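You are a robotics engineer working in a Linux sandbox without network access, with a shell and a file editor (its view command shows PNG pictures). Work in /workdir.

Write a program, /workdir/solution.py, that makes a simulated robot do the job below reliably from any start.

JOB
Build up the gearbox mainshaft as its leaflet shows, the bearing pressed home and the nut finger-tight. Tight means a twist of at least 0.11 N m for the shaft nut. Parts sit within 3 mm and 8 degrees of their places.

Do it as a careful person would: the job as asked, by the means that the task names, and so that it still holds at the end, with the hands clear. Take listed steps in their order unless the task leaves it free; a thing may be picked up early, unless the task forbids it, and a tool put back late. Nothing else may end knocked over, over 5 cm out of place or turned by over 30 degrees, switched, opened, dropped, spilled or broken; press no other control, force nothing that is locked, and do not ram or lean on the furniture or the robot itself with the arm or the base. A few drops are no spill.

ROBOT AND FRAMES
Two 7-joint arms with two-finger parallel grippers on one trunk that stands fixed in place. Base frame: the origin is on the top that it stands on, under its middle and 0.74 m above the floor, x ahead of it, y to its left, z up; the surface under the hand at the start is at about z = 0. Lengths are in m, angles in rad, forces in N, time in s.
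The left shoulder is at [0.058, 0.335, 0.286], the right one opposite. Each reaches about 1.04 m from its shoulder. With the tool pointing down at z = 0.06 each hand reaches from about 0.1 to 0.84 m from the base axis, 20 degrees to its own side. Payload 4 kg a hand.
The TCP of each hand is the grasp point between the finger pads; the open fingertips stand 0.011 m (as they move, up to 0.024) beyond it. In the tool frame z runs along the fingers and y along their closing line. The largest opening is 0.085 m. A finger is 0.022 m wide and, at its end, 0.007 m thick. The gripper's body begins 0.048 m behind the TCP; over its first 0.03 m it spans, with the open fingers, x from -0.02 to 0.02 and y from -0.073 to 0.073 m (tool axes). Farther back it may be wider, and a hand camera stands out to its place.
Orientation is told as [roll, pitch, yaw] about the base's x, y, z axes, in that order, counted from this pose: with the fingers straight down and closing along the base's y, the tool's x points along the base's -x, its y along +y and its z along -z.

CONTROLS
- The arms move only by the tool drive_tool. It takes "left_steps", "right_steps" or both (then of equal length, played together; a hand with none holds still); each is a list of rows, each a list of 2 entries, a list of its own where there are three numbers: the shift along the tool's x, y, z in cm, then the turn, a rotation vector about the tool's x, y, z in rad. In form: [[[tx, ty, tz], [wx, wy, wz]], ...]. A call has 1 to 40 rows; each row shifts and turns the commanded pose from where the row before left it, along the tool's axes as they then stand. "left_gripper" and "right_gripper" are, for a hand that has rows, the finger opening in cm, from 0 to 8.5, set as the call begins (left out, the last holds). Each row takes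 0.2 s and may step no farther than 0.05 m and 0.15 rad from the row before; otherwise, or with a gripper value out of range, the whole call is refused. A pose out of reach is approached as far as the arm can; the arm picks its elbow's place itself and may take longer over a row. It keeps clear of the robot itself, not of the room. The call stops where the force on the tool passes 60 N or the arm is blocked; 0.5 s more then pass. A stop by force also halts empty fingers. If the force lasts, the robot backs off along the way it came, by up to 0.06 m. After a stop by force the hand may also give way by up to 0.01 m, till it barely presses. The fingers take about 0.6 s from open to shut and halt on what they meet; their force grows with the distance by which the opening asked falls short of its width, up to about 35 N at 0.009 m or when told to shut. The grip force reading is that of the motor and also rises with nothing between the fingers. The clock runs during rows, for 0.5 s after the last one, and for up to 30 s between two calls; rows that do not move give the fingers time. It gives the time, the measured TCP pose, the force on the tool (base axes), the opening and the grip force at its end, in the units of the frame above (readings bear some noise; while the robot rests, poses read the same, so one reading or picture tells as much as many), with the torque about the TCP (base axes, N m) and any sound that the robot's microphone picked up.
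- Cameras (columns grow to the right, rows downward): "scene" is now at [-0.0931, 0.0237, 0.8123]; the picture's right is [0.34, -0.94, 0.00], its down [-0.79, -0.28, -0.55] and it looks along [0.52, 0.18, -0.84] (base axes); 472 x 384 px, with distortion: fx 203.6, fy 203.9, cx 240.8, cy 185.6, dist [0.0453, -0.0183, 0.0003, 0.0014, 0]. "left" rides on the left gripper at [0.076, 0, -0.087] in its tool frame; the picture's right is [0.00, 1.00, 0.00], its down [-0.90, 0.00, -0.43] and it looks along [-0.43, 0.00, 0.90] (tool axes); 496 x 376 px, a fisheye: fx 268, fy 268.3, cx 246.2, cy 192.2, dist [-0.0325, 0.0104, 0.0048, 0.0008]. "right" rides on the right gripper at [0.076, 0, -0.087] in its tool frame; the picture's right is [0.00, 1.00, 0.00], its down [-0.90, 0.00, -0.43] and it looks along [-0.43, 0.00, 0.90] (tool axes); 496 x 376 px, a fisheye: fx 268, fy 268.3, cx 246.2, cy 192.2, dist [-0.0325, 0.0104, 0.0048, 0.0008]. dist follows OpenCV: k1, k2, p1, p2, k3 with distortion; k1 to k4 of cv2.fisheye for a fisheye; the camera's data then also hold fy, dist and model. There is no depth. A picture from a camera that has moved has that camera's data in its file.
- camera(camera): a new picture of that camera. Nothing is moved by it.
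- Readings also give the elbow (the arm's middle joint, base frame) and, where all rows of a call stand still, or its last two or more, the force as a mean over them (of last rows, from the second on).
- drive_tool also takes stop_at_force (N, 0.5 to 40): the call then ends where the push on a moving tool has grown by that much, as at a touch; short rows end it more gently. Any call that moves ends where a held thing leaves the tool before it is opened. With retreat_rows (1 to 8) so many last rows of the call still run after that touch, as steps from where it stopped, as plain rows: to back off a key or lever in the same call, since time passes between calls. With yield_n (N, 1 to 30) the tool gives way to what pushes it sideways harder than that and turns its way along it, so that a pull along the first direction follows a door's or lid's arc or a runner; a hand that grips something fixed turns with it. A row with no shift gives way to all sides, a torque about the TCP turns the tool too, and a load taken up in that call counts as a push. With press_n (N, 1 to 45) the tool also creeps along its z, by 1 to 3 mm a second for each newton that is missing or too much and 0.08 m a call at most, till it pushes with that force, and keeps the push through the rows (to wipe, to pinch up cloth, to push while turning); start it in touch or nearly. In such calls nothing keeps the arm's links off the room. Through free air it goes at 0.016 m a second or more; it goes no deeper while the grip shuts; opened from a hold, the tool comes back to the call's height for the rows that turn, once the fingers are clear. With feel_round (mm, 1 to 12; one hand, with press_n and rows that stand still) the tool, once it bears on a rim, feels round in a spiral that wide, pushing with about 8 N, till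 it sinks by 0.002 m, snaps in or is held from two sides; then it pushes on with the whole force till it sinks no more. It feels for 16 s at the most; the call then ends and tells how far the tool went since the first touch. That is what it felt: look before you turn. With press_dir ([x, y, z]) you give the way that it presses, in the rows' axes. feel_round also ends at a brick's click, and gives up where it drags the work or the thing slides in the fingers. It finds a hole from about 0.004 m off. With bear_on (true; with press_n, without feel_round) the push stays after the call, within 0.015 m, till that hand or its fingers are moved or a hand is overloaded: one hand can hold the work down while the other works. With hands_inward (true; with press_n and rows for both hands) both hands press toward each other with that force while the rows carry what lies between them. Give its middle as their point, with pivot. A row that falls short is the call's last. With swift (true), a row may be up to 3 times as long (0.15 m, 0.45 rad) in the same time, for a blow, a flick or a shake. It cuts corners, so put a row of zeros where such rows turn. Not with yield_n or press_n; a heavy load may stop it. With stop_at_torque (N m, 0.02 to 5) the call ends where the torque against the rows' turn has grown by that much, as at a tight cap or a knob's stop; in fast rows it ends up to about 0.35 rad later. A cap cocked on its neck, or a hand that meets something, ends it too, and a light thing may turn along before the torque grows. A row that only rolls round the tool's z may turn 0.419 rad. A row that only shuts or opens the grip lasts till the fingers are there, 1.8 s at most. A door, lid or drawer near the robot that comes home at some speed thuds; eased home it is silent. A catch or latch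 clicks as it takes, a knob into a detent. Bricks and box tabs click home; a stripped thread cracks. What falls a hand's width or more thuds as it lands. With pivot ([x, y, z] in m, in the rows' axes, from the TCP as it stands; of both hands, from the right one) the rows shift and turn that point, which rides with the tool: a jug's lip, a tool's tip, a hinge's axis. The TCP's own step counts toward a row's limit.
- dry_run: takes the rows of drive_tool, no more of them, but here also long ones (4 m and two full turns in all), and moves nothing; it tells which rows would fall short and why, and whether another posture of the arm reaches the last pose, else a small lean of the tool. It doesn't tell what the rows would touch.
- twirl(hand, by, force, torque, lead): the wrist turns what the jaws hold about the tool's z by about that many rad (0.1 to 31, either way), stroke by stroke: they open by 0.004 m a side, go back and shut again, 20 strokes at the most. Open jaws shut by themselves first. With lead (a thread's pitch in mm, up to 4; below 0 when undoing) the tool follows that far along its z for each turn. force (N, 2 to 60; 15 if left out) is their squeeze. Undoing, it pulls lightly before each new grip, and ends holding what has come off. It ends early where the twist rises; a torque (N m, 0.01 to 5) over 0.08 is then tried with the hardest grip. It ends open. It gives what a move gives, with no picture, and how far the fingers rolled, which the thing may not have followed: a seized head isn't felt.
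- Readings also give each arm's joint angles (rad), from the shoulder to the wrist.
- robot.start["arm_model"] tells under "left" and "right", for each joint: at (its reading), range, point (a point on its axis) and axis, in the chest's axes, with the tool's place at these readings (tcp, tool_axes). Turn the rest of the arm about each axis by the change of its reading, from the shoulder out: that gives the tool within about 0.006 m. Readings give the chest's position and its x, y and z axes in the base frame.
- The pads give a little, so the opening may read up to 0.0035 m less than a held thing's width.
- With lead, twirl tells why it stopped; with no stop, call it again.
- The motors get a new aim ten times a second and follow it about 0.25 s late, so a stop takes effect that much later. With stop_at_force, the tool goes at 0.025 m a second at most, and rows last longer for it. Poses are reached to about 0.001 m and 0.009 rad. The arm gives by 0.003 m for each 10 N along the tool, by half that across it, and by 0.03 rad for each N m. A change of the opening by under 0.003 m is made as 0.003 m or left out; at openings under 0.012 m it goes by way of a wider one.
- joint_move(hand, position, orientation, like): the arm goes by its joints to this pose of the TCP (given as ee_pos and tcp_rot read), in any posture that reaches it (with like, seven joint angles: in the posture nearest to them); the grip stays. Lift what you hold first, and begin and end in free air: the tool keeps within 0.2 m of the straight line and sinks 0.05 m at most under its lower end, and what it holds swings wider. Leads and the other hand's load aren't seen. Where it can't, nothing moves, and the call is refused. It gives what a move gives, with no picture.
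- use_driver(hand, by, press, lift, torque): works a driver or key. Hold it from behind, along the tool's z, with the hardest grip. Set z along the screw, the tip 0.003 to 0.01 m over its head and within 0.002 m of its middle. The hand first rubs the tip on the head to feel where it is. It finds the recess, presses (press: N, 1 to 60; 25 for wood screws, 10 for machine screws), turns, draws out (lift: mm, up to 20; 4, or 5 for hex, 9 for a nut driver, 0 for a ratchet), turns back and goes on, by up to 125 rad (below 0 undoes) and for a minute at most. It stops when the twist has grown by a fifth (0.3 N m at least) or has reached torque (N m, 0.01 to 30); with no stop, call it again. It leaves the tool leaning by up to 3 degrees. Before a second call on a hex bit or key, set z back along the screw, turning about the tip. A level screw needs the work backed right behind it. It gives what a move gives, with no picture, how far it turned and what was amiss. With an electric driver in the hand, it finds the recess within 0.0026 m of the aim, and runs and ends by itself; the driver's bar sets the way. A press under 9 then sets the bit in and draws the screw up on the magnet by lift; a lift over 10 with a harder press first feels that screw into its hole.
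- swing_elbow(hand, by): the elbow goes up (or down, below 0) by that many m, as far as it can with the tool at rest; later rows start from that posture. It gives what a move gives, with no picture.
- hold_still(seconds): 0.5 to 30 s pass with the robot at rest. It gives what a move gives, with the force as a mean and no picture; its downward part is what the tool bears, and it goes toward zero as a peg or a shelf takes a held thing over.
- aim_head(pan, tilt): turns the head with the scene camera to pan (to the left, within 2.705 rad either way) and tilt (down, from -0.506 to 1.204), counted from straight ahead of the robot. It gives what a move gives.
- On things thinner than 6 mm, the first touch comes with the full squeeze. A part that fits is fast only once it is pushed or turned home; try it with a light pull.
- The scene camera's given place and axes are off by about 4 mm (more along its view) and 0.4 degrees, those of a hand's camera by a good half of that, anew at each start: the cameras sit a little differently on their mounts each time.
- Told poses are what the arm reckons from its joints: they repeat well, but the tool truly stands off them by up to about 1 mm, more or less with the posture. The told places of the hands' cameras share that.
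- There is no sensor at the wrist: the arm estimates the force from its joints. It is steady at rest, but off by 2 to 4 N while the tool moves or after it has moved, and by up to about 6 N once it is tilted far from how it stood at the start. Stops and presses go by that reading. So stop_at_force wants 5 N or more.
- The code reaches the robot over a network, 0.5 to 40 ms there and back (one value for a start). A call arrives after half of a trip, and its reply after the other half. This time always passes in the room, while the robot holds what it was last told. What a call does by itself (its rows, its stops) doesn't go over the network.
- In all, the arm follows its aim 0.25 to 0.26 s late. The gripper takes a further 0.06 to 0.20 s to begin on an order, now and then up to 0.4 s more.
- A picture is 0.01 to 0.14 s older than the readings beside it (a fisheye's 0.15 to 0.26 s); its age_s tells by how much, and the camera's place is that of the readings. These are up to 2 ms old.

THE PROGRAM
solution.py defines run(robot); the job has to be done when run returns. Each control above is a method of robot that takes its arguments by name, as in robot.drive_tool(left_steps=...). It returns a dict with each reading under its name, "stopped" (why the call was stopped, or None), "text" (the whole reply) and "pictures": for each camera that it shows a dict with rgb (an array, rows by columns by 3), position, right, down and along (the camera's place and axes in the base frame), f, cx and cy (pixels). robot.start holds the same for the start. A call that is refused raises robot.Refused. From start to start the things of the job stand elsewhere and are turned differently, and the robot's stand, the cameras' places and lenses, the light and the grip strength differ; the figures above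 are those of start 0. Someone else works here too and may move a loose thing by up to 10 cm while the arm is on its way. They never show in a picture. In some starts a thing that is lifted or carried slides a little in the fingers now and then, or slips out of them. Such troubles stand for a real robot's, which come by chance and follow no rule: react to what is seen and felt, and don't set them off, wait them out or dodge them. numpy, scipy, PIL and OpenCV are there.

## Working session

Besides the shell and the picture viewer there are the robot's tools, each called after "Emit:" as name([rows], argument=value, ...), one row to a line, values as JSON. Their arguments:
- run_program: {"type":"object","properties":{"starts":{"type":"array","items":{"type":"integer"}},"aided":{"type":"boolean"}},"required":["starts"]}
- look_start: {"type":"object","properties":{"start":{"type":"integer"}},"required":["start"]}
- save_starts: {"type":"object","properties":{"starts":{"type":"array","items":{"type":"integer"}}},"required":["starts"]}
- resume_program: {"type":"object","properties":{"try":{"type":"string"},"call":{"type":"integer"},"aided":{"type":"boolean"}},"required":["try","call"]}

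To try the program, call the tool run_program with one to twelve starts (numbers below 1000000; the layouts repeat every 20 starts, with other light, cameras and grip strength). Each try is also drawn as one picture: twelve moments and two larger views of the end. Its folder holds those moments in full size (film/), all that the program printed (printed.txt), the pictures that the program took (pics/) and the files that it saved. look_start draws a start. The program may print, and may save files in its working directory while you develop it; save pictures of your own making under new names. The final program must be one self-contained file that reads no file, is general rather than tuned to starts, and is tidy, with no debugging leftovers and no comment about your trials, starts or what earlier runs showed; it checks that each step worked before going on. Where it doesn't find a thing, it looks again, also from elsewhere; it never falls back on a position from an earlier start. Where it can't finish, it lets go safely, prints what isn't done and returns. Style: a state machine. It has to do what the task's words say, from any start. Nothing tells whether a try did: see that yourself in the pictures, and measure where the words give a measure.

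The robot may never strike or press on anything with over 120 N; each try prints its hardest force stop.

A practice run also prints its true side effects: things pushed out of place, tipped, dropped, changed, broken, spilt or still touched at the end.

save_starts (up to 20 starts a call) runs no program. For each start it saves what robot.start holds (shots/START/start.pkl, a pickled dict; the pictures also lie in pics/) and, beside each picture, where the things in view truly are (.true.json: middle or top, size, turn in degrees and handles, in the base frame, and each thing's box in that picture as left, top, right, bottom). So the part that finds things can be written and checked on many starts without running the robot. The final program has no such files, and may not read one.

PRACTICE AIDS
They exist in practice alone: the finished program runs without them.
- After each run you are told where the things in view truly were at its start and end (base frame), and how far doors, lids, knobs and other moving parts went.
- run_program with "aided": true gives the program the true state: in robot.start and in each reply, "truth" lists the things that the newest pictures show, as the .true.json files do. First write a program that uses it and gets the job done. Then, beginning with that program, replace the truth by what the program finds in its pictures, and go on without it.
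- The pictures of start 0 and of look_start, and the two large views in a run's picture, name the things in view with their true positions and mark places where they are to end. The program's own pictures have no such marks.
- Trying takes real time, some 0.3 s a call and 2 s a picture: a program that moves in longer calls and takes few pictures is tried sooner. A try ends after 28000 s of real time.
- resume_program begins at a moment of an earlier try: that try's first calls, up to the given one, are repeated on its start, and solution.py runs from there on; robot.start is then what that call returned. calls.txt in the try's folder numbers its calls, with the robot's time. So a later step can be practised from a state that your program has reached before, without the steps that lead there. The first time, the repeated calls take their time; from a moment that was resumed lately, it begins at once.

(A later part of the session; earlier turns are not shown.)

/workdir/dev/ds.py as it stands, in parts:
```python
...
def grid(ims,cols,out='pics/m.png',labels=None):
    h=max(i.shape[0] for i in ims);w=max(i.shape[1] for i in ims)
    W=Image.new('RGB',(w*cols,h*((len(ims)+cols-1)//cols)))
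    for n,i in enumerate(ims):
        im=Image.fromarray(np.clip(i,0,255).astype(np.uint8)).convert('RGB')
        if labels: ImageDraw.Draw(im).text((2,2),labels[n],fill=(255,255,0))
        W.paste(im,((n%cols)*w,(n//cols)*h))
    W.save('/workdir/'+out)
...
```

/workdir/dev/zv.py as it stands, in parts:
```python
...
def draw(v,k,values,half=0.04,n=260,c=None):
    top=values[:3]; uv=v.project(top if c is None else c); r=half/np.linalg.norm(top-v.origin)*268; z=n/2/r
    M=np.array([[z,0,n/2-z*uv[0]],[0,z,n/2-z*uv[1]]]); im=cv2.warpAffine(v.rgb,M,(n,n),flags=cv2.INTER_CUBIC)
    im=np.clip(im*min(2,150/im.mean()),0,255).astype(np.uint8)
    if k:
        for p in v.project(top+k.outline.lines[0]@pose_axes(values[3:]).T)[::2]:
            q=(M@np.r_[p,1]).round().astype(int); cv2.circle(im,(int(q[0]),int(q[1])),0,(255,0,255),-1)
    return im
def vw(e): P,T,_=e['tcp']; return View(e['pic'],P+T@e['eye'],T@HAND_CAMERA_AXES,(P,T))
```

```bash
cd /workdir/dev; cat p6_job.py
```

```text
STEPS = ((COLLAR, 0.058), (BUSH, 0.064), (GOLDEN, 0.064), (COLLAR, 0.079), (DOUBLE, 0.085), (COLLAR, 0.119),
         (BUSH, 0.125), (BLACK, 0.125), (SMALL, 0.140), (COLLAR, 0.154), (BEARING, 0.162), (SLEEVE, 0.173), (NUT, 0.183))
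MOST_SETBACKS = 14


class Job:
    """The state machine: each state is a method that does one thing, checks it and returns the next state."""

    def __init__(self, robot):
        self.robot = robot
        self.arms = [Arm(robot, "left"), Arm(robot, "right")]
        self.arm, self.step, self.setbacks, self.surveys = self.arms[0], 0, 0, 0
        self.mat = self.bench = self.shaft = self.spline_turn = self.heading = None
        self.part = self.grasp = self.hold = self.width = None
        self.candidates, self.threaded = {}, False

    @property
    def kind(self):
        return STEPS[self.step][0]

    @property
    def seat(self):
        return STEPS[self.step][1]

    def run(self):
        state = self.find_mat
        while state:
            note(self, state)  #DBG
            try:
                state = state()
            except self.robot.Refused as refusal:
                state = self.setback(f"a move was refused: {refusal}", self.set_down if self.hold else self.survey)

    def setback(self, why, state):
        """Counts a thing that went wrong in this step and names the state that tries again."""
        print(f"{self.kind.name}: {why}")
        say("SETBACK", why)  #DBG
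        self.setbacks += 1
        return state if self.setbacks <= MOST_SETBACKS else self.give_up

    def park(self, arm):
        place = arm.within_reach(np.array([0.28, self.mat[1] + 0.6 * arm.sign, 0.36]), 0.25, 0.6)
        if np.linalg.norm(place - arm.position) > 0.02:
            arm.drive(arm.route(place, tool_axes(arm.polar(place, tool_axes(0.0))[0]), 0.31))

    def use(self, arm):
        if arm is not self.arm:
            self.park(self.arm)
            self.arm = arm

    def travel(self, clearance, position, axes, **options):
        return self.arm.drive(clearance.route(self.arm, position, axes) + [(position, axes)], **options)

    def first_playable(self, clearance, plans):
        """The first of the plans (an arm, the poses it is to pass, anything else) that its arm can play."""
        plans = (plan for plan in plans if all(plan[0].reaches(*pose) for pose in plan[1]))
        for plan in islice(plans, 40):
            arm, poses = plan[:2]
            self.use(arm)
            if arm.can_play(clearance.route(arm, *poses[0]) + poses[1:]):
                return plan
        return None

    # Finding things

    def find_mat(self):
        for pan in (0.35, 0.35, -0.2, 0.9):
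            self.robot.aim_head(pan=pan, tilt=1.05)
            picture = self.robot.camera(camera="scene")["pictures"]["scene"]
            view = View(picture, picture["position"], camera_axes(picture))
            cells = np.stack(np.meshgrid(np.arange(0.05, 0.7, 0.004), np.arange(-0.7, 0.9, 0.004), MAT_TOP), -1)[:, :, 0]
            red, green, blue = np.moveaxis(sample(view.rgb, view.project(cells)), -1, 0)
            patch = cells[largest_patch(cv2.morphologyEx(np.uint8((green > 1.2 * red) & (green > 1.05 * blue)),
                                                         cv2.MORPH_OPEN, disc(1)))]
            if len(patch) > 800:
                parked, self.mat = self.mat is not None, (patch.min(0) + patch.max(0)) / 2
                for arm in self.arms:
                    self.park(arm)
                if parked:
                    break
        return self.give_up if self.mat is None else self.survey

    def survey(self):
        """Pictures of the mat and its surroundings from above, from other places each time."""
        spread = (1.0, 1.3, 0.8, 1.55)[self.surveys % 4]
        self.surveys += 1
        views, toward_left = [], self.arm.sign < 0
        for column, across in enumerate(np.linspace(-0.33, 0.33, 4)[::1 if toward_left else -1]):
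            for ahead, tilt in ((-0.1, 0.0), (0.13, 0.3))[::-1 if column % 2 else 1]:
                place = np.r_[self.mat[:2] + (ahead, across * spread), 0.29]
                self.use(self.arms[int(place[1] < 0)])
                place, axes = self.arm.within_reach(place, 0.19 + 0.3 * tilt, 0.63), tool_axes(0.0, tilt)
                self.arm.drive(self.arm.route(place, axes, 0.29) + [(place, axes)], opening=WIDE_OPEN)
                views.append(self.arm.look())
        self.bench, self.candidates = Bench(views), {}
        likeliest = self.bench.cells.reshape(-1, 3)[np.argmax(self.bench.roundness(0.056) * self.bench.floor(self.bench.cells))]
        shaft, turn, match = find_stand(self.bench.views_of(likeliest), likeliest[:2] + lattice(0.012, 0.003))
        say("stand", shaft, turn, match, self.bench.mat_centre, self.bench.mat_half)  #DBG
        if match < 0.3:
            return self.setback("the shaft's stand is not seen", self.survey)
        self.shaft, self.spline_turn = shaft, turn + np.pi / 2
        return self.choose

    def choose(self):
        """Takes the likeliest part of the kind that is due among those not looked at yet."""
        kind, bench = self.kind, self.bench
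        if kind not in self.candidates:
            places = [place for place in bench.places(kind, 18) if np.linalg.norm((place - self.shaft)[:2]) > 0.035]
            seen = [Sighting(kind, bench.views_of(place), bench, place, 0.008) for place in places if bench.views_of(place)]
            self.candidates[kind] = sorted((part for part in seen if part.merit > 0.5 * kind.least), key=lambda part: part.merit)
            say("candidates", [round(float(part.merit), 2) for part in self.candidates[kind][::-1][:6]])  #DBG
        if not self.candidates[kind]:
            return self.setback("not found", self.survey)
        self.part = self.candidates[kind].pop()
        return self.inspect

    def inspect(self):
        """Looks straight at the part's face from nearby, with the hand that is to take it."""
        part, grasp = self.part, self.plan_grasp(self.arms)
        if not grasp:
            return self.setback("out of reach", self.choose)
        clearance, plans = Clearance(self.bench, self.shaft), []
        frame = rotation(swing(UP, part.axes[:, 2]) * min(1.0, 0.4 / (part.tilt + 1e-9)) * (part.axes[2, 2] > LYING))
        for heading, tilt, distance in product(np.arange(24) * np.pi / 12, (0.0, 0.25, 0.5), (0.14, 0.17, 0.21, 0.27)):
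            for lean in ((0.0, 0.0, 0.0), *ring(0.3, count=4)[1:]):
                axes = frame @ rotation(lean) @ tool_axes(heading, tilt)
                position = part.top + distance * (frame @ rotation(lean))[:, 2] - axes @ HAND_CAMERA
                effort = (12 * distance + 4 * tilt + 8 * np.linalg.norm(lean)
                          + 0.2 * np.linalg.norm(axes - grasp.axes) + 9 * (axes[2, 2] > -0.6))
                plans.append((position, axes, effort))
        positions, axes, efforts = map(np.array, zip(*plans))
        order = np.argsort(efforts + clearance.cost(positions, axes, WIDE_OPEN))
        plan = self.first_playable(clearance, ((self.arm, [(positions[i], axes[i])]) for i in order))
        if not plan or not self.travel(clearance, *plan[1][0], opening=WIDE_OPEN):
            return self.setback("no way to look at it", self.choose)
        view = self.arm.look()
        self.bench.carve(view)
        self.part = seen = Sighting(self.kind, [view], self.bench, part.centre, 0.012)
        say("look", *against_truth(seen))  #DBG
        if seen.merit < self.kind.least or self.outmatched(seen):
            gone = sample(view.ground, view.project(part.centre + ring(0.8 * self.kind.radius)))[:, 0].mean() > 0.7
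            return self.setback("not where it was seen", self.survey if gone else self.choose)
        return self.approach

    def outmatched(self, part):
        """Whether another kind of part of about that size fits the pictures better."""
        rivals = (Sighting(kind, part.views, self.bench, part.centre, 0.004) for kind in KINDS
                  if kind is not part.kind and abs(kind.radius - part.kind.radius) < 0.0045)
        return any(rival.merit > max(rival.kind.least, part.merit) + 0.03 for rival in rivals)

    # Taking a part

    def works_over_shaft(self, arm):
        return np.linalg.norm((self.shaft - arm.shoulder)[:2]) < 0.6

    def plan_grasp(self, arms, steadiness=0.15):
        """The best way for one of the arms to take the part; steadiness weighs against turning the hand."""
        part, kind = self.part, self.kind
        clearance, options = Clearance(self.bench, self.shaft, part), grasp_options(part)
        positions, axes, tilts, shallowness = (np.array([option[i] for option in options]) for i in range(4))
        hovers = positions - 0.06 * axes[:, :, 2]
        costs = 0.1 * clearance.cost(positions, axes, kind.grip)
        for places, share in ((positions, 1.0), ((positions + hovers) / 2, 0.5), (hovers, 0.5)):
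            costs += share * clearance.cost(places, axes, kind.opening)
        costs += 2 * shallowness + 2 * (tilts != 0) + np.abs(tilts) + 8 * (1 + axes[:, 2, 2])
        ranked = []
        for arm in arms:
            effort = 0.4 * (arm is not self.arm) + 2 * (not self.works_over_shaft(arm))
            effort += 20 * max(np.linalg.norm((part.centre - arm.shoulder)[:2]) - 0.6, 0.0)
            turning = steadiness * np.linalg.norm(axes - arm.axes, axis=(1, 2))
            ranked += [(cost, i, arm) for i, cost in enumerate(costs + effort + turning)]
        plan = self.first_playable(clearance, ((arm, [(hovers[i], axes[i]), (positions[i], axes[i])], i)
                                               for _, i, arm in sorted(ranked, key=lambda entry: entry[0])))
        if not plan:
            return None
        i = plan[2]
        say("grasp", self.arm.side, positions[i], "heading", round(split_axes(axes[i])[0], 2), "tilt", round(tilts[i], 2), "lean", round(np.arccos(min(1, -axes[i][2, 2])), 2), "cost", round(costs[i], 1))  #DBG
        return Grasp(positions[i], axes[i], hovers[i], *options[i][4:], clearance)

    def approach(self):
        """Hovers over the part, and measures it again from there."""
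        arm, views = self.arm, self.part.views
        for steadiness in (0.15, 1.0, 3.0, 9.0):
            self.grasp = grasp = self.plan_grasp([arm], steadiness)
            if not grasp:
                return self.setback("out of this hand's reach", self.inspect)
            away, turn = np.linalg.norm(grasp.hover - arm.position), np.linalg.norm(grasp.axes - arm.axes)
            if len(views) > 1 and away < 0.02 and turn < 0.4:
                return self.take
            line = arm.line(grasp.hover, grasp.axes) + [(grasp.hover, grasp.axes)]
            crowding = grasp.clearance.cost(*map(np.array, zip(*line)), arm.opening).max()
            if crowding < 1 and away < 0.15 and turn < 1.5 and arm.can_play(line):
                arrived = arm.drive(line, opening=self.kind.opening)
            else:
                arrived = self.travel(grasp.clearance, grasp.hover, grasp.axes, opening=self.kind.opening)
            if not arrived:
                return self.setback("the way to it is barred", self.inspect)
            views = [views[0], arm.look()]
            self.part = Sighting(self.kind, views, self.bench, self.part.centre, 0.005)
            say("hover", *against_truth(self.part))  #DBG
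            if self.part.merit < self.kind.least or self.part.vanished(views[1]):
                return self.setback("has moved", self.inspect)
        return self.setback("its pose stays unsure", self.inspect)

    def take(self):
        """Feels down to the part, grips it and lifts it."""
        arm, grasp, kind = self.arm, self.grasp, self.kind
        along = grasp.axes[:, 2]
        arm.move(grasp.position - 0.045 * along, grasp.axes, 0.015)
        arm.move(grasp.position - 0.022 * along, grasp.axes, 0.015)
        if arm.feel(grasp.position - 0.01 * along, grasp.axes):
            arm.feel(grasp.position, grasp.axes)
        if (grasp.position - arm.position) @ along > 0.003:
            for side in (-1, 1):
                tip = arm.position + arm.axes @ [0.0, side * (kind.opening / 2 + 0.004), fingertip(kind.opening)]
                self.bench.clutter[self.bench.around(tip, 0.008)] = 1.0
            arm.move(grasp.hover, grasp.axes, 0.015)
            return self.setback("a finger met something", self.inspect)
        arm.wait(opening=0.0)
        self.width = arm.opening
        if not kind.grip - 0.006 < self.width < kind.grip + 0.004:
            say("closed", arm.opening)  #DBG
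            arm.wait(opening=kind.opening)
            arm.move(grasp.hover, grasp.axes, 0.015)
            return self.setback("the grip is not as wide as the part", self.inspect)
        self.hold = Hold.after_closing(kind, grasp.top, grasp.frame, arm.position, arm.axes)
        say("closed", arm.opening, "off", 1000 * (arm.position - grasp.position), "hold", 1000 * self.hold.top, round(self.hold.tilt, 3))  #DBG
        arm.move(arm.position + 0.008 * (grasp.frame[:, 2] if self.part.tilt < 1 else UP), arm.axes, 0.004)
        arm.move(grasp.hover + 0.008 * UP, grasp.axes, 0.015)
        if self.slipped():
            return self.recover
        self.bench.clear(self.part.centre, kind.radius + 0.004)
        squarely = not self.part.tilt and abs(self.hold.tilt) < 0.1
        return self.aim if squarely and self.works_over_shaft(arm) else self.set_down

    def slipped(self):
        return self.arm.opening < self.width - 0.003

    def recover(self):
        """After a slip in free air: stands the part down if the fingers still have it, else looks for it."""
        self.arm.wait()
        self.width = self.arm.opening
        if self.width > 0.006:
            return self.setback("sits askew in the fingers", self.set_down)
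        self.hold = None
        return self.setback("slipped out of the fingers", self.survey)

    def set_down(self):
        """Stands the held part on the mat, where it can be taken squarely."""
        spot = self.stand_on_mat()
        if spot is None:
            return self.recover if self.slipped() else self.give_up
        self.part, self.setbacks = self.part.stood_at(spot), self.setbacks + 1
        return self.inspect if self.setbacks <= MOST_SETBACKS else self.give_up

    def stand_on_mat(self):
        """Puts the held part upright on the roomiest spot of the mat, and returns that spot."""
        arm, hold, bench, kind = self.arm, self.hold, self.bench, self.kind
        clearance = Clearance(bench, self.shaft)
        free = np.uint8((clearance.maps[..., 0] == 0) & (bench.off_mat(bench.cells) < 0))
        room = (cv2.distanceTransform(free, cv2.DIST_L2, 5) * bench.STEP)[::8, ::8].ravel()
        spots = bench.cells[::8, ::8].reshape(-1, 3)
        easy = np.any([np.abs(np.linalg.norm((spots - taker.shoulder)[:, :2], axis=1) - 0.43) < 0.17
                       for taker in self.arms if self.works_over_shaft(taker)], 0)
        worth = np.minimum(room, 0.06) - 0.03 * ~easy
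        options = [(spots[i], *hold.pose(spots[i], heading), worth[i]) for i in np.flatnonzero(room > kind.radius + 0.006)
                   for heading in np.arange(12) * np.pi / 6]
        if not options:
            return None
        spots, positions, axes, worth = map(np.array, zip(*options))
        costs = clearance.cost(positions + 0.002 * UP, axes, kind.opening) - 100 * worth
        costs += 0.1 * np.linalg.norm(axes - arm.axes, axis=(1, 2)) + np.linalg.norm(positions - arm.position, axis=1)
        plan = self.first_playable(clearance, ((arm, [(positions[i] + 0.04 * UP, axes[i]), (positions[i], axes[i])], spots[i])
                                               for i in np.argsort(costs)))
        if not plan:
            return None
        _, (above, (position, axes)), spot = plan
        say("set down", spot)  #DBG
        if not self.travel(clearance, *above) or self.slipped():
            return None
        if arm.feel(position + 0.01 * UP, axes):
            arm.feel(position - 0.008 * UP, axes)
        arm.wait(opening=kind.opening)
        self.hold = None
        arm.move(arm.position - 0.06 * axes[:, 2], axes, 0.015)
        return spot

    # Putting it on the shaft

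    def aim(self):
        """Measures the shaft's tip and the part in the hand from beside the shaft."""
        arm, clearance, plans = self.arm, Clearance(self.bench, self.shaft), []
        first = self.spline_turn - self.hold.turn if self.kind in SPLINED else 0.0
        for heading in first + np.arange(6) * np.pi / 3:
            axes = tool_axes(heading)
            poses = [(self.shaft + UP * 0.053 - axes[:, 0] * back, axes) for back in (0.076, 0.03)]
            poses += [(np.r_[self.shaft[:2], z], axes) for z in (0.24, LOWEST_OVER_SHAFT)]
            plans.append((arm, poses, heading))
        plan = self.first_playable(clearance, sorted(plans, key=lambda plan: abs(abs(arm.roll_at(*plan[1][2])) - 1.0)))
        if not plan:
            return self.setback("this hand can't reach the shaft", self.set_down)
        _, poses, self.heading = plan
        views = []
        for pose in poses[:2]:
            arrived = arm.move(*pose) if views else self.travel(clearance, *pose)
            if self.slipped():
                return self.recover
            if not arrived:
                return self.setback("the way to the shaft is barred", self.aim)
            views.append(arm.look())
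        tip, match = find_tip(views, self.shaft)
        say("tip", 1000 * (tip - true_shaft()), round(match, 2))  #DBG
        if match < 0.15:
            self.stand_on_mat()
            return self.give_up if self.hold else self.setback("the shaft's tip is not where it was", self.survey)
        hold, match = self.hold.remeasured(views)
        in_hand(self, hold, match)  #DBG
        if self.kind in SPLINED:
            self.heading -= hold.turn - self.hold.turn
        self.shaft, self.hold = tip, hold
        if abs(hold.tilt) > 0.15 or abs(hold.top[0]) > 0.006:
            return self.setback("has slid in the fingers", self.set_down)
        return self.thread

    def nudges(self):
        """Shifts and turns to try, the likeliest first."""
        turns = [(np.zeros(3), turn) for turn in (0.14, -0.14, 0.28, -0.28, 0.42, -0.42, 0.52) if self.kind in SPLINED]
        near, far = ([(shift, 0.0) for shift in ring(radius, count=6)[1:]] for radius in (0.0012, 0.0024))
        return [(np.zeros(3), 0.0)] + turns[:2] + near + turns[2:] + far

    def pose_on_shaft(self, height, shift=0.0, turn=0.0):
        return self.hold.pose(self.shaft + shift + UP * (height - SHAFT_TOP), self.heading + turn)

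    def thread(self):
        """Lowers the part over the shaft; where it catches, it is lifted, nudged and lowered again."""
        arm, hold, kind = self.arm, self.hold, self.kind
        rest = self.seat + {BEARING: 0.001, NUT: 0.009}.get(kind, 0.0)
        lowest = max(rest - 0.003, LOWEST_OVER_SHAFT - hold.foot[2])
        height, self.threaded = SHAFT_TOP + 0.002, False
        for nudge in self.nudges():
            arm.move(*self.pose_on_shaft(height + 0.006, *nudge), 0.02)
            arm.move(*self.pose_on_shaft(height + 0.003, *nudge), 0.002)
            for stage in [z for z in (0.186, 0.166) if lowest + 0.006 < z < height] + [lowest]:
                if self.slipped() or not arm.feel(*self.pose_on_shaft(stage, *nudge)):
                    break
            if self.slipped():
                return self.setback("slipped out over the shaft", self.release)
            height = (arm.position + arm.axes @ hold.foot)[2] - self.shaft[2] + SHAFT_TOP
            say("foot at", round(1000 * height, 1), "of", round(1000 * max(rest, lowest), 1), "nudge", 1000 * nudge[0], nudge[1])  #DBG
            if height < max(rest, lowest) + 0.0025:
                self.threaded = True
                return self.tighten if kind is NUT else self.release
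            arm.move(*self.pose_on_shaft(height + 0.004, *nudge), 0.002)
        arm.move(*self.pose_on_shaft(SHAFT_TOP + 0.015), 0.01)
        return self.setback("does not go on", self.set_down)

    def release(self):
        self.arm.wait(opening=self.kind.opening)
        self.hold = None
        return self.press if self.kind is BEARING and self.threaded else self.check

    def press(self):
        """Pushes the bearing home with a fingertip on either side of the shaft."""
        arm, axes = self.arm, tool_axes(self.heading)
        top = self.shaft + UP * (self.seat + BEARING.height - SHAFT_TOP + fingertip(PRESS_OPENING))
        arm.move(top + 0.012 * UP, axes, 0.01)
        arm.wait(opening=PRESS_OPENING)
        arm.move(top + 0.007 * UP, axes, 0.002)
        arm.feel(top - 0.004 * UP, axes)
        touch, home = arm.position[2], False
        for force in (35, 45):
            arm.wait(10, press_n=force)
            say("pressed", force, "touch", round(1000 * (touch - top[2]), 1), "sank", round(1000 * (touch - arm.position[2]), 2))  #DBG
            home = "snap" in arm.reply["text"] or touch - arm.position[2] > 0.0009
            if home:
                break
        arm.move(top + 0.012 * UP, axes, 0.005, opening=PRESS_OPENING + 0.008)
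        return self.check if home else self.setback("does not go home", self.press)

    def tighten(self):
        """Runs the nut down until the twist rises, and tries that once more."""
        arm, turned, stops = self.arm, 0.0, 0
        start = arm.position[2]  #DBG
        while stops < 2 and turned < 2 * NUT_TURN:
            rolled, stopped = arm.twirl(20)
            say("twirl", rolled, round(1000 * (start - arm.position[2]), 1), arm.reply["stopped"], true_nut(arm))  #DBG
            turned += max(rolled, 1.0)
            stops = stops * (rolled < 1.0) + stopped
        arm.wait(opening=self.kind.opening)
        self.hold = None
        if stops < 2 or turned < 0.75 * NUT_TURN:
            return self.setback("does not come tight at its place", self.give_up)
        return self.check

    def check(self):
        """Sees from the side at what height the part has come to rest on the shaft."""
        arm, clearance, matches = self.arm, Clearance(self.bench, self.shaft), []
        heights = np.arange(self.seat - 0.002, SHAFT_TOP + 0.003, 0.001)
        seated = heights < self.seat + 0.0035
        for turn in (0.0, 1.0, -1.0, 2.0, -2.0):
            axes = tool_axes(self.heading + turn)
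            position = np.r_[self.shaft[:2], self.seat + self.kind.height + 0.06] + 0.07 * axes[:, 0]
            if not self.first_playable(clearance, [(arm, [(position, axes)])]):
                continue
            self.travel(clearance, position, axes, opening=WIDE_OPEN)
            matches.append(match_on_shaft(self.kind, arm.look(), self.shaft, heights))
            match = np.mean(matches, 0)
            seat_log(self, heights, match, seated)  #DBG
            if match[seated].max() > max(0.2, match[~seated].max()):
                return self.next_step
            if len(matches) == 3:
                break
        return self.next_step  #DBG

    def next_step(self):
        self.step, self.setbacks = self.step + 1, 0
        return self.choose if self.step < len(STEPS) else self.finish

    def finish(self):
        self.park(self.arm)
        print("The mainshaft is built up.")

    def give_up(self):
        """Puts down what the hand holds, clears the bench and tells what is left to do."""
        try:
            if self.hold:
                self.stand_on_mat()
            if self.mat is not None:
                self.park(self.arm)
        except self.robot.Refused as refusal:
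            print(f"The hand could not be cleared: {refusal}")
        print("Not done: " + ", ".join(kind.name for kind, _ in STEPS[self.step:]))


def run(robot):
    try:  #DBG
        Job(robot).run()  #DBG
    finally:  #DBG
        dump()  #DBG
#FIN    Job(robot).run()
```

```bash
cd /workdir/dev; cat zv.py dsx.py t_odd.py; ls ../runs | tail -30; ls ../runs/020_start80 ../pics; cat z4.py
```

```text
from dsx import *
exec(src('p2_kinds','p4_find'))
KN={k.name:k for k in KINDS}
def draw(v,k,values,half=0.04,n=260,c=None):
    top=values[:3]; uv=v.project(top if c is None else c); r=half/np.linalg.norm(top-v.origin)*268; z=n/2/r
    M=np.array([[z,0,n/2-z*uv[0]],[0,z,n/2-z*uv[1]]]); im=cv2.warpAffine(v.rgb,M,(n,n),flags=cv2.INTER_CUBIC)
    im=np.clip(im*min(2,150/im.mean()),0,255).astype(np.uint8)
    if k:
        for p in v.project(top+k.outline.lines[0]@pose_axes(values[3:]).T)[::2]:
            q=(M@np.r_[p,1]).round().astype(int); cv2.circle(im,(int(q[0]),int(q[1])),0,(255,0,255),-1)
    return im
def vw(e): P,T,_=e['tcp']; return View(e['pic'],P+T@e['eye'],T@HAND_CAMERA_AXES,(P,T))
from ds import *
from functools import cached_property
exec(src('p0_head','p1_view'))
MA=np.array([[0,1,0],[-0.9026,0,-0.4305],[-0.4305,0,0.9026]]).T
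CAL=pickle.load(open('/workdir/dev/cal.pkl','rb'))
def view(e,s):
    P,T,_=e['tcp']; return View(e['pic'],P+T@(HAND_CAMERA+CAL[s,e['cam']]),T@MA,(P,T))


class Fake:
    pass


def run(robot):
    job = Job(robot); JOB[0] = job
    rnd = np.random.default_rng(int(abs(robot.start['pictures']['scene']['f'] * 1e4)) % 100000)
    try:
        job.find_mat(); NOW['state'] = 'survey0'; job.survey()
        truth = {}
        for e in LOG:
            for t in e['truth']: truth[t['name'], tuple(np.round(t['centre'], 2))] = t
        KN = {k.name: k for k in KINDS}
        parts = [t for t in truth.values() if t['name'] in KN and t['tilt'] < 3 and job.bench.off_mat(np.array(t['centre'])) < 0 and min(np.linalg.norm((t['centre'] - a.shoulder)[:2]) for a in job.arms) > 0.24]
        seen, todo = set(), []
        for t in parts:
            if t['name'] not in seen or t['name'] == 'bronze bush': seen.add(t['name']); todo.append(t)
        corners = list(rnd.permutation(4)); placed = []
        for t in todo:
            k = KN[t['name']]; job.step = [s[0] for s in STEPS].index(k)
            mode = {DOUBLE: rnd.choice(['lie', 'flip']), NUT: 'lie', SLEEVE: 'lie', BUSH: rnd.choice(['lie', 'lie', 'plate']), GOLDEN: rnd.choice(['flip', 'edge']), BLACK: rnd.choice(['flip', 'edge']), COLLAR: rnd.choice(['plate', 'edge']), BEARING: rnd.choice(['plate', 'edge', 'lie']), SMALL: rnd.choice(['plate', 'flip', 'lie'])}[k]
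            if mode in ('plate', 'edge') and not corners: continue
            c = np.array(t['centre']); top = c + UP * k.height / 2
            part = Fake(); part.kind, part.centre = k, c
            cl = Clearance(job.bench, job.shaft, part)
            tilt = {'lie': 0.8, 'flip': 1.0}.get(mode, 0.0)
            heads = np.radians(t['yaw']) + np.arange(12) * np.pi / 6 + (np.pi / 6 if k is NUT else 0) * 0
            if k is NUT: heads = heads[::2]
            plans = []
            for h in heads:
                ax = tool_axes(h, tilt); touch = top - UP * (min(k.height - 0.001, 0.013) - 0.004 * np.sin(tilt))
                p = touch + ax @ [0.007 * (tilt > 0), 0, -fingertip(k.grip)]
                cost = sum(cl.cost((p - d * ax[:, 2])[None], ax[None], k.opening)[0] for d in (0, 0.03, 0.06))
                plans += [(cost + 0.5 * (a is not job.arm), a, [(p - 0.06 * ax[:, 2], ax), (p, ax)]) for a in job.arms if job.works_over_shaft(a)]
            plan = job.first_playable(cl, [p[1:] for p in sorted(plans, key=lambda p: p[0]) if p[0] < 6])
            if not plan: say('skip', k.name); continue
            arm, (hov, g) = plan
            job.travel(cl, *hov, opening=k.opening); arm.move(*g, 0.01); arm.wait(opening=0.0)
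            hold = Hold.after_closing(k, top, np.eye(3), arm.position, arm.axes); mid = (hold.top + hold.foot) / 2
            arm.move(g[0] + 0.06 * UP, g[1], 0.02); job.bench.clear(c, k.radius + 0.004)
            if arm.opening < 0.01: continue
            cl = Clearance(job.bench, job.shaft); plans = []
            if mode in ('lie', 'flip'):
                end = tilt - (np.pi / 2 if mode == 'lie' else 2.1)
                for spot in [c] + [c + np.r_[rnd.uniform(-0.09, 0.09, 2), 0] for _ in range(14)]:
                    if job.bench.under(cl.maps[..., 2], spot + ring(k.radius, count=8)).max() > 0 or abs(job.bench.off_mat(spot)) < k.radius + 0.01: continue
                    z = float(job.bench.floor(spot)) + (k.radius if mode == 'lie' else 0.87 * k.radius + 0.25 * k.height) + 0.002
                    for h in rnd.uniform(0, 6.28, 8):
                        ax = tool_axes(h, end); p = np.r_[spot[:2], z] - ax @ mid
                        plans.append((cl.cost(p[None], ax[None], k.opening)[0] + rnd.uniform(), arm, [(p + 0.04 * UP, ax), (p, ax)]))
            else:
                a = corners.pop() * np.pi / 2 + rnd.uniform(-0.25, 0.25); d = np.array([np.cos(a), np.sin(a), 0])
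                spot = job.shaft + d * (0.052 + 0.45 * k.radius if mode == 'edge' else max(0.044, 0.03 + k.radius))
                for h, end in ((a, -0.4), (a + np.pi, 0.4), (a, -0.55), (a + np.pi, 0.55)):
                    ax = tool_axes(h, end); p = np.r_[spot[:2], 0.03 + k.height / 2 + 0.45 * k.radius] - ax @ mid
                    plans.append((len(plans), arm, [(p - 0.05 * ax[:, 2], ax), (p, ax)]))
            plan = job.first_playable(cl, [p[1:] for p in sorted(plans, key=lambda p: p[0]) if p[0] < 6])
            hov, g = plan[1] if plan else (hov, g)
            if plan: job.travel(cl, *hov)
            arm.move(*g, 0.01); where = arm.position + arm.axes @ mid
            arm.wait(opening=k.opening); arm.move(g[0] - 0.06 * g[1][:, 2], g[1], 0.015)
            job.bench.heights[job.bench.around(where, k.radius + 0.012)] = 0.06
            say('placed', k.name, mode, bool(plan), where); placed.append((k, where))
        NOW['state'] = 'survey1'; job.surveys = 0; job.survey(); cl = Clearance(job.bench, job.shaft)
        TRUTH[0] = sum([e['truth'] for e in LOG[-8:]], []); ts = [(k, nearest(k.name, w)) for k, w in placed]
        for k, t in ts:
            if not t: continue
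            c = np.array(t['centre']); print(k.name, t['centre'], t['tilt'], end='; '); h0 = rnd.uniform(0, 6.28)
            for n, lean in enumerate((0.0, 0.6, 0.6, 0.6)):
                plans = []
                for h, tl, dist in product(np.arange(12) * np.pi / 6, (0, 0.25, 0.5), (0.14, 0.17, 0.21)):
                    d = rotation(UP * (h0 + 2.1 * n)) @ [np.sin(lean), 0, np.cos(lean)]
                    ax = tool_axes(h, tl); p = c + UP * k.height / 2 + dist * d - ax @ HAND_CAMERA
                    off = np.arccos(-d @ (ax @ HAND_CAMERA_AXES)[:, 2])
                    if off < 0.5: plans += [(12 * dist + 2 * tl + 3 * cl.cost(p[None], ax[None], 0.085)[0] + (a is not job.arm), a, [(p, ax)]) for a in job.arms]
                plan = job.first_playable(cl, [p[1:] for p in sorted(plans, key=lambda p: p[0]) if p[0] < 7])
                if plan:
                    job.travel(cl, *plan[1][0], opening=0.085); NOW['state'] = 'close'; job.arm.look(); LOG[-1].update(t=t, n=n)
    finally:
        dump()
014_start53
014_start54
014_start55
014_start56
014_start57
014_start58
014_start59
015_start1
016_start2
017_start2
018_start60
018_start61
018_start63
018_start64
018_start65
018_start66
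018_start67
018_start68
019_start80
019_start82
019_start83
019_start89
019_start94
019_start96
020_start80
020_start82
020_start83
020_start89
020_start94
020_start96
../pics:
m.png
m1.png
scenes0.png
scenes10.png

../runs/020_start80:
calls.txt
debug.txt
film
film.png
log.pkl
pics
printed.txt
solution.py
from ds import *
R=pickle.load(open('surv.pkl','rb'))
for n in NAMES:
    good=[];msgs=[];beh=[];first=[]
    for out,T in R:
        O=sorted([o for o in out if o['kind']==n],key=lambda o:-o['merit']); TT=[t for t in T if t['name']==n]
        for t in TT:
            m=[(i,o) for i,o in enumerate(O) if o['t'] is t]
            if not m: msgs.append(f"s{out[0]['s']} missed {t['centre']}"); continue
            i,o=m[0]; good.append(o['merit']); nb=sum(1 for q in O[:i] if not(q['t'] and q['t']['name']==n)); beh.append(nb); first.append(o['rank'])
            err=np.linalg.norm(o['c']-t['centre']); tl=np.degrees(np.linalg.norm(o['values'][3:5]))
            if nb>2 or err>0.006 or abs(tl-t['tilt'])>9: msgs.append(f"s{o['s']} blob{o['rank']} behind{nb} m={o['merit']:.2f} err={err*1e3:.0f} tilt {tl:.0f}/{t['tilt']}")
    print(n,np.percentile(good,[0,10,50]).round(2),np.bincount(beh),'maxrank',max(first)); print('   ','; '.join(msgs[:8]))
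```

View /workdir/start0/pics/000_scene.png

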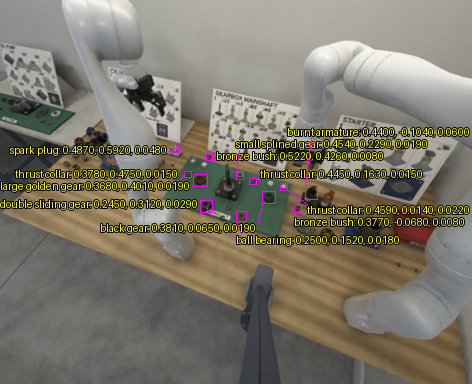

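```bash
cd /workdir/dev; cat > b1.py <<'E'
from zv import *
ims=[];lab=[]
for s in (80,82,83,89,94,96):
    for e in log(f'020_start{s}'):
        if e['state']=='close' and e['n'] in (0,1):
            t=e['t']; 
            if t['tilt']<3 and t['centre'][2]<0.031: continue
            v=vw(e); ims.append(draw(v,None,np.array(t['centre']),0.045,190)); lab.append(f"{s} {t['name'][-8:]} t{t['tilt']} z{t['centre'][2]} n{e['n']}")
print(len(ims)); grid(ims,8,labels=lab)
print(t)
E
python3 b1.py
```

```text
24
{'name': 'ball bearing', 'centre': [0.361, 0.327, 0.018], 'size': [0.042, 0.042, 0.011], 'yaw': -100.0, 'tilt': 0, 'foot_top_z': [0.012, 0.023]}
```

View /workdir/pics/m.png

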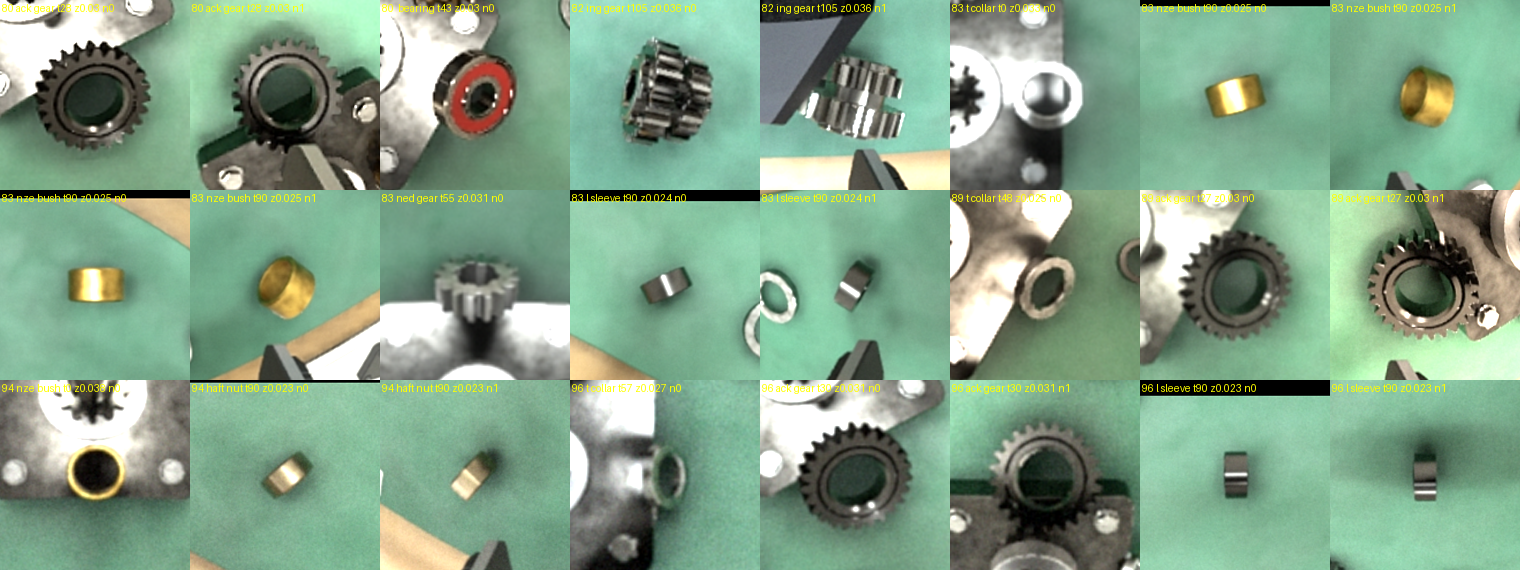

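```bash
cd /workdir/runs; grep -c "seat " 01[89]*/debug.txt | tr '\n' ' '; echo; grep -B3 "WRONG" 01[5-9]*/debug.txt | cut -c1-170 | head -30; echo; for d in 01[89]*; do awk -v d=$d '/^\[/{st=$0} /SETBACK slipped|SETBACK sits askew|SETBACK has slid/{print d, prev, $0; n=1} /^\[/{prev=cur; cur=$0} n&&/ look /{print "      ", $0; n=0}' $d/debug.txt | sed 's/t=[0-9]* real=[0-9]* pic=[0-9]*//' | cut -c1-150; done
```

```text
018_start60/debug.txt:14 018_start61/debug.txt:12 018_start63/debug.txt:14 018_start64/debug.txt:0 018_start65/debug.txt:16 018_start66/debug.txt:13 018_start67/debug.txt:15 018_start68/debug.txt:15 019_start80/debug.txt:15 019_start82/debug.txt:12 019_start83/debug.txt:16 019_start89/debug.txt:15 019_start94/debug.txt:15 019_start96/debug.txt:15 

018_start60 [2 large golden gear] aim       SETBACK slipped out of the fingers
            look merit 0.6 [0.368 0.402 0.019] tilt 0 err [ 0.6  0.5 -0.3] true tilt 0
018_start60 [3 thrust collar] take       SETBACK slipped out of the fingers
            look merit 0.73 [0.378 0.475 0.014] tilt 0 err [-0.3  1.1 -0.5] true tilt 0
018_start61 [5 thrust collar] take       SETBACK slipped out of the fingers
            look merit 0.62 [0.36  0.015 0.022] tilt 0 err [ 0.3 -0.1 -0.2] true tilt 0
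018_start63 [5 thrust collar] aim       SETBACK slipped out over the shaft
            look merit 0.69 [ 0.374 -0.054  0.019] tilt 0 err [ 0.5 -0.3 -1. ] true tilt 0
018_start63 [10 ball bearing] take       SETBACK slipped out of the fingers
            look merit 0.76 [0.195 0.294 0.017] tilt 0 err [-0.2 -0.6 -0.8] true tilt 180
018_start63 [12 shaft nut] aim       SETBACK slipped out of the fingers
            look merit 0.41 [0.306 0.437 0.009] tilt 22 err [-32.2 584.8 -14.2] true tilt 90
018_start67 [0 thrust collar] take       SETBACK slipped out of the fingers
            look merit 0.74 [ 0.413 -0.068  0.015] tilt 0 err [ 0.5  0.2 -0.3] true tilt 0
018_start67 [4 double sliding gear] take       SETBACK slipped out of the fingers
            look merit 0.35 [ 0.305 -0.066  0.03 ] tilt 0 err [0.1 0.1 0.6] true tilt 0
018_start67 [10 ball bearing] take       SETBACK slipped out of the fingers
            look merit 0.74 [ 0.208 -0.039  0.017] tilt 0 err [-0.2  0.3 -0.7] true tilt 0
019_start82 [8 small splined gear] take       SETBACK slipped out of the fingers
            look merit 0.74 [0.392 0.144 0.018] tilt 0 err [-0.2  0.4 -0.6] true tilt 0
019_start83 [3 thrust collar] aim       SETBACK slipped out of the fingers
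            look merit 0.73 [0.374 0.231 0.014] tilt 0 err [-0.2  1.1 -0.5] true tilt 180
019_start83 [3 thrust collar] take       SETBACK slipped out of the fingers
            look merit 0.73 [0.373 0.233 0.015] tilt 0 err [-0.1  0.6 -0.4] true tilt 180
019_start83 [4 double sliding gear] aim       SETBACK slipped out of the fingers
            look merit 0.37 [0.303 0.228 0.03 ] tilt 0 err [-0.   1.2  0.7] true tilt 0
019_start83 [8 small splined gear] take       SETBACK slipped out of the fingers
            look merit 0.79 [0.3   0.187 0.019] tilt 0 err [ 0.1 -0.2  0.3] true tilt 0
```

```bash
cd /workdir/dev; cat t_data.py | head -60; cat z3.py z7.py
```

```text
PARK={'left':(np.array([0.28,0.56,0.36]),tool_axes(1.4)),'right':(np.array([0.28,-0.49,0.36]),tool_axes(0.2))}
def snap(robot,cam,tag,A=None):
    r=robot.camera(camera=cam); LOG.append(dict(tag=tag,cam=cam,pic=r['pictures'][cam],truth=r.get('truth'),tcp=A and (A.position,A.axes,A.opening)))
    return View(r['pictures'][cam])
def run(robot):
    arms=[Arm(robot,'left'),Arm(robot,'right')]
    for A in arms:
        ok=A.drive(A.route(*PARK[A.side],0.30))
        if not ok: show(A,'park')
    robot.aim_head(pan=0.35,tilt=1.05)
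    v=snap(robot,'scene','scene')
    gx,gy=np.meshgrid(np.arange(0.05,0.7,0.004),np.arange(-0.7,0.9,0.004),indexing='ij')
    uv=v.project(np.stack([gx,gy,0*gx+0.012],-1)).astype(np.float32)
    im=cv2.remap(v.rgb,uv[...,0],uv[...,1],cv2.INTER_LINEAR)
    green=((im[...,1]>1.2*im[...,0])&(im[...,1]>1.05*im[...,2])).astype(np.uint8)
    n,lab,st,ce=cv2.connectedComponentsWithStats(cv2.morphologyEx(green,cv2.MORPH_OPEN,np.ones((3,3))))
    m=lab==1+np.argmax(st[1:,4])
    lo=np.array([gx[m].min(),gy[m].min()]); hi=np.array([gx[m].max(),gy[m].max()]); c=(lo+hi)/2
    print('mat',lo,hi,c)
    pts=[(dx,dy) for k,dy in enumerate((-0.33,-0.11,0.11,0.33)) for dx in ((-0.10,0.13) if k%2==0 else (0.13,-0.10))]
    cur=None
    for d in pts:
        P=np.r_[c+d,0.29]
        A=arms[0] if P[1]>0.0 else arms[1]
        off=P[:2]-A.shoulder[:2]; P[:2]=A.shoulder[:2]+unit(off)*np.clip(np.linalg.norm(off),0.19,0.63)
        if cur not in(None,A): cur.drive(cur.route(*PARK[cur.side],0.30))
        cur=A
        ok=A.drive(A.route(P,tool_axes(0),0.29),rest=1)
        if not ok: show(A,'survey')
        snap(robot,A.side,'survey',A)

    T={}
    for e in LOG:
        for t in e['truth']:
            k=[k for k in T if k[0]==t['name'] and np.linalg.norm(np.array(k[1])-t['centre'])<0.004]
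            if not k: T[(t['name'],tuple(t['centre']))]=t
    T=list(T.values())
    S=np.array([round((c[0]+0.011-0.015)/0.05)*0.05+0.015,round(c[1]/0.05-0.1)*0.05,0.196])
    parts=[t for t in T if t['name'] in NAMES]
    hand=[[x,y,z] for x in(-.02,.02) for y in np.linspace(-.073,.073,9) for z in(-.078,-.045)]+[[x,y,z] for x in(-.011,.011) for y in(-.05,.05) for z in(-.02,.011)]
    hand+=[[.076+.025*a,.025*b,-.087+.025*cc] for a in(-1,0,1) for b in(-1,1) for cc in(-1,0,1)]+[[.05*np.cos(a),.05*np.sin(a),z] for a in np.arange(8)*np.pi/4 for z in np.arange(-.3,-.08,.03)]
    hand=np.array(hand)
    def clear(P,R):
        H=P+hand@R.T; d=[np.where(H[:,2]<0.21,np.linalg.norm(H[:,:2]-S[:2],axis=1)-0.025,1).min()]
        for b,r in(((0.06,0.33),0.06),((0.06,-0.33),0.06),((0,0),0.07)): d.append(np.linalg.norm(H[:,:2]-b,axis=1).min()-r)
        for t in T:
            if t['foot_top_z'][1]<0.04 or t['name']=='gearbox mainshaft' or 'size' not in t: continue
            q=np.abs((H-t['centre'])@rotation(UP*np.radians(t['yaw']))); sz=np.array(t['size'])/2
            if 'leaflet' in t['name']:
                q[:,1]+=sz[1]*np.clip(H[:,2]/0.265,0,1)
            d.append(np.linalg.norm(np.maximum(q-sz,0),axis=1).min())
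        return min(d)
    def use(A):
        nonlocal cur
        if cur is not A: cur.drive(cur.route(*PARK[cur.side],0.30)); cur=A
    def go(A,poses,tag):
        ok=A.drive(poses,rest=1)
        if not ok: print('fail',tag,(A.reply['stopped'] or A.reply['text'][:0]), [l for l in A.reply['text'].split('\n') if 'reach' in l])
        snap(robot,A.side,tag,A); return ok
    A=arms[0]; use(A)
from dsx import *
exec(src('p2_kinds','p4_find'))
import time,sys
from multiprocessing import Pool
cv2.setNumThreads(1)
def job(s):
    L=log(s); E=[e for e in L if e['tag']=='survey']; V=[view(e,s) for e in E]; B=Bench(V)
    T=list({(t['name'],tuple(t['centre'])):t for e in E for t in e['truth']}.values()); out=[]
    for k in KINDS:
        for rank,p in enumerate(B.blobs(k.radius)):
            W=sorted([v for v in V if v.shows(p)],key=lambda v:np.linalg.norm(v.origin-p))[:3]
            if not W: continue
            S=Sighting(k,W,B,p,0.008); c=S.top-k.height/2*S.axes[:,2]
            t=min(T,key=lambda t:np.linalg.norm(np.array(t['centre'])[:2]-p[:2]))
            if np.linalg.norm(np.array(t['centre'])[:2]-p[:2])>0.012: t=None
            out.append(dict(s=s,kind=k.name,rank=rank,p=p,values=S.values,merit=S.merit,c=c,t=t,nv=len(W)))
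    return out,T
if __name__=='__main__':
    t0=time.time()
    with Pool(2) as P: R=P.map(job,range(40,60))
    pickle.dump(R,open('surv.pkl','wb')); print(time.time()-t0)
from ds import *
R=sum(pickle.load(open('close.pkl','rb')),[])
for n in NAMES:
    O=[o for o in R if o['kind']==n]; G=[o for o in O if o['t'] and o['t']['name']==n]; Bd=sorted([o for o in O if not(o['t'] and o['t']['name']==n)],key=lambda o:-o['merit'])
    er=np.array([(o['c']-o['t']['centre'])*1e3 for o in G])
    print(n,len(G),np.percentile([o['merit'] for o in G],[0,10,50]).round(2),'bad',[(o['t'] and o['t']['name'][-7:],round(float(o['merit']),2)) for o in Bd[:4]],'err',np.median(np.abs(er),0).round(1))
    for o,e in zip(G,er):
        tl=np.degrees(np.linalg.norm(o['values'][3:5]))
        if (np.abs(e).max()>2.8 and o["s"]!=40) or abs(tl-o['t']['tilt'])>4: print('    ',o['s'],o['idx'],e.round(1),round(tl),o['t']['tilt'],[round(float(f[1]),2) for f in o['fits']])
```

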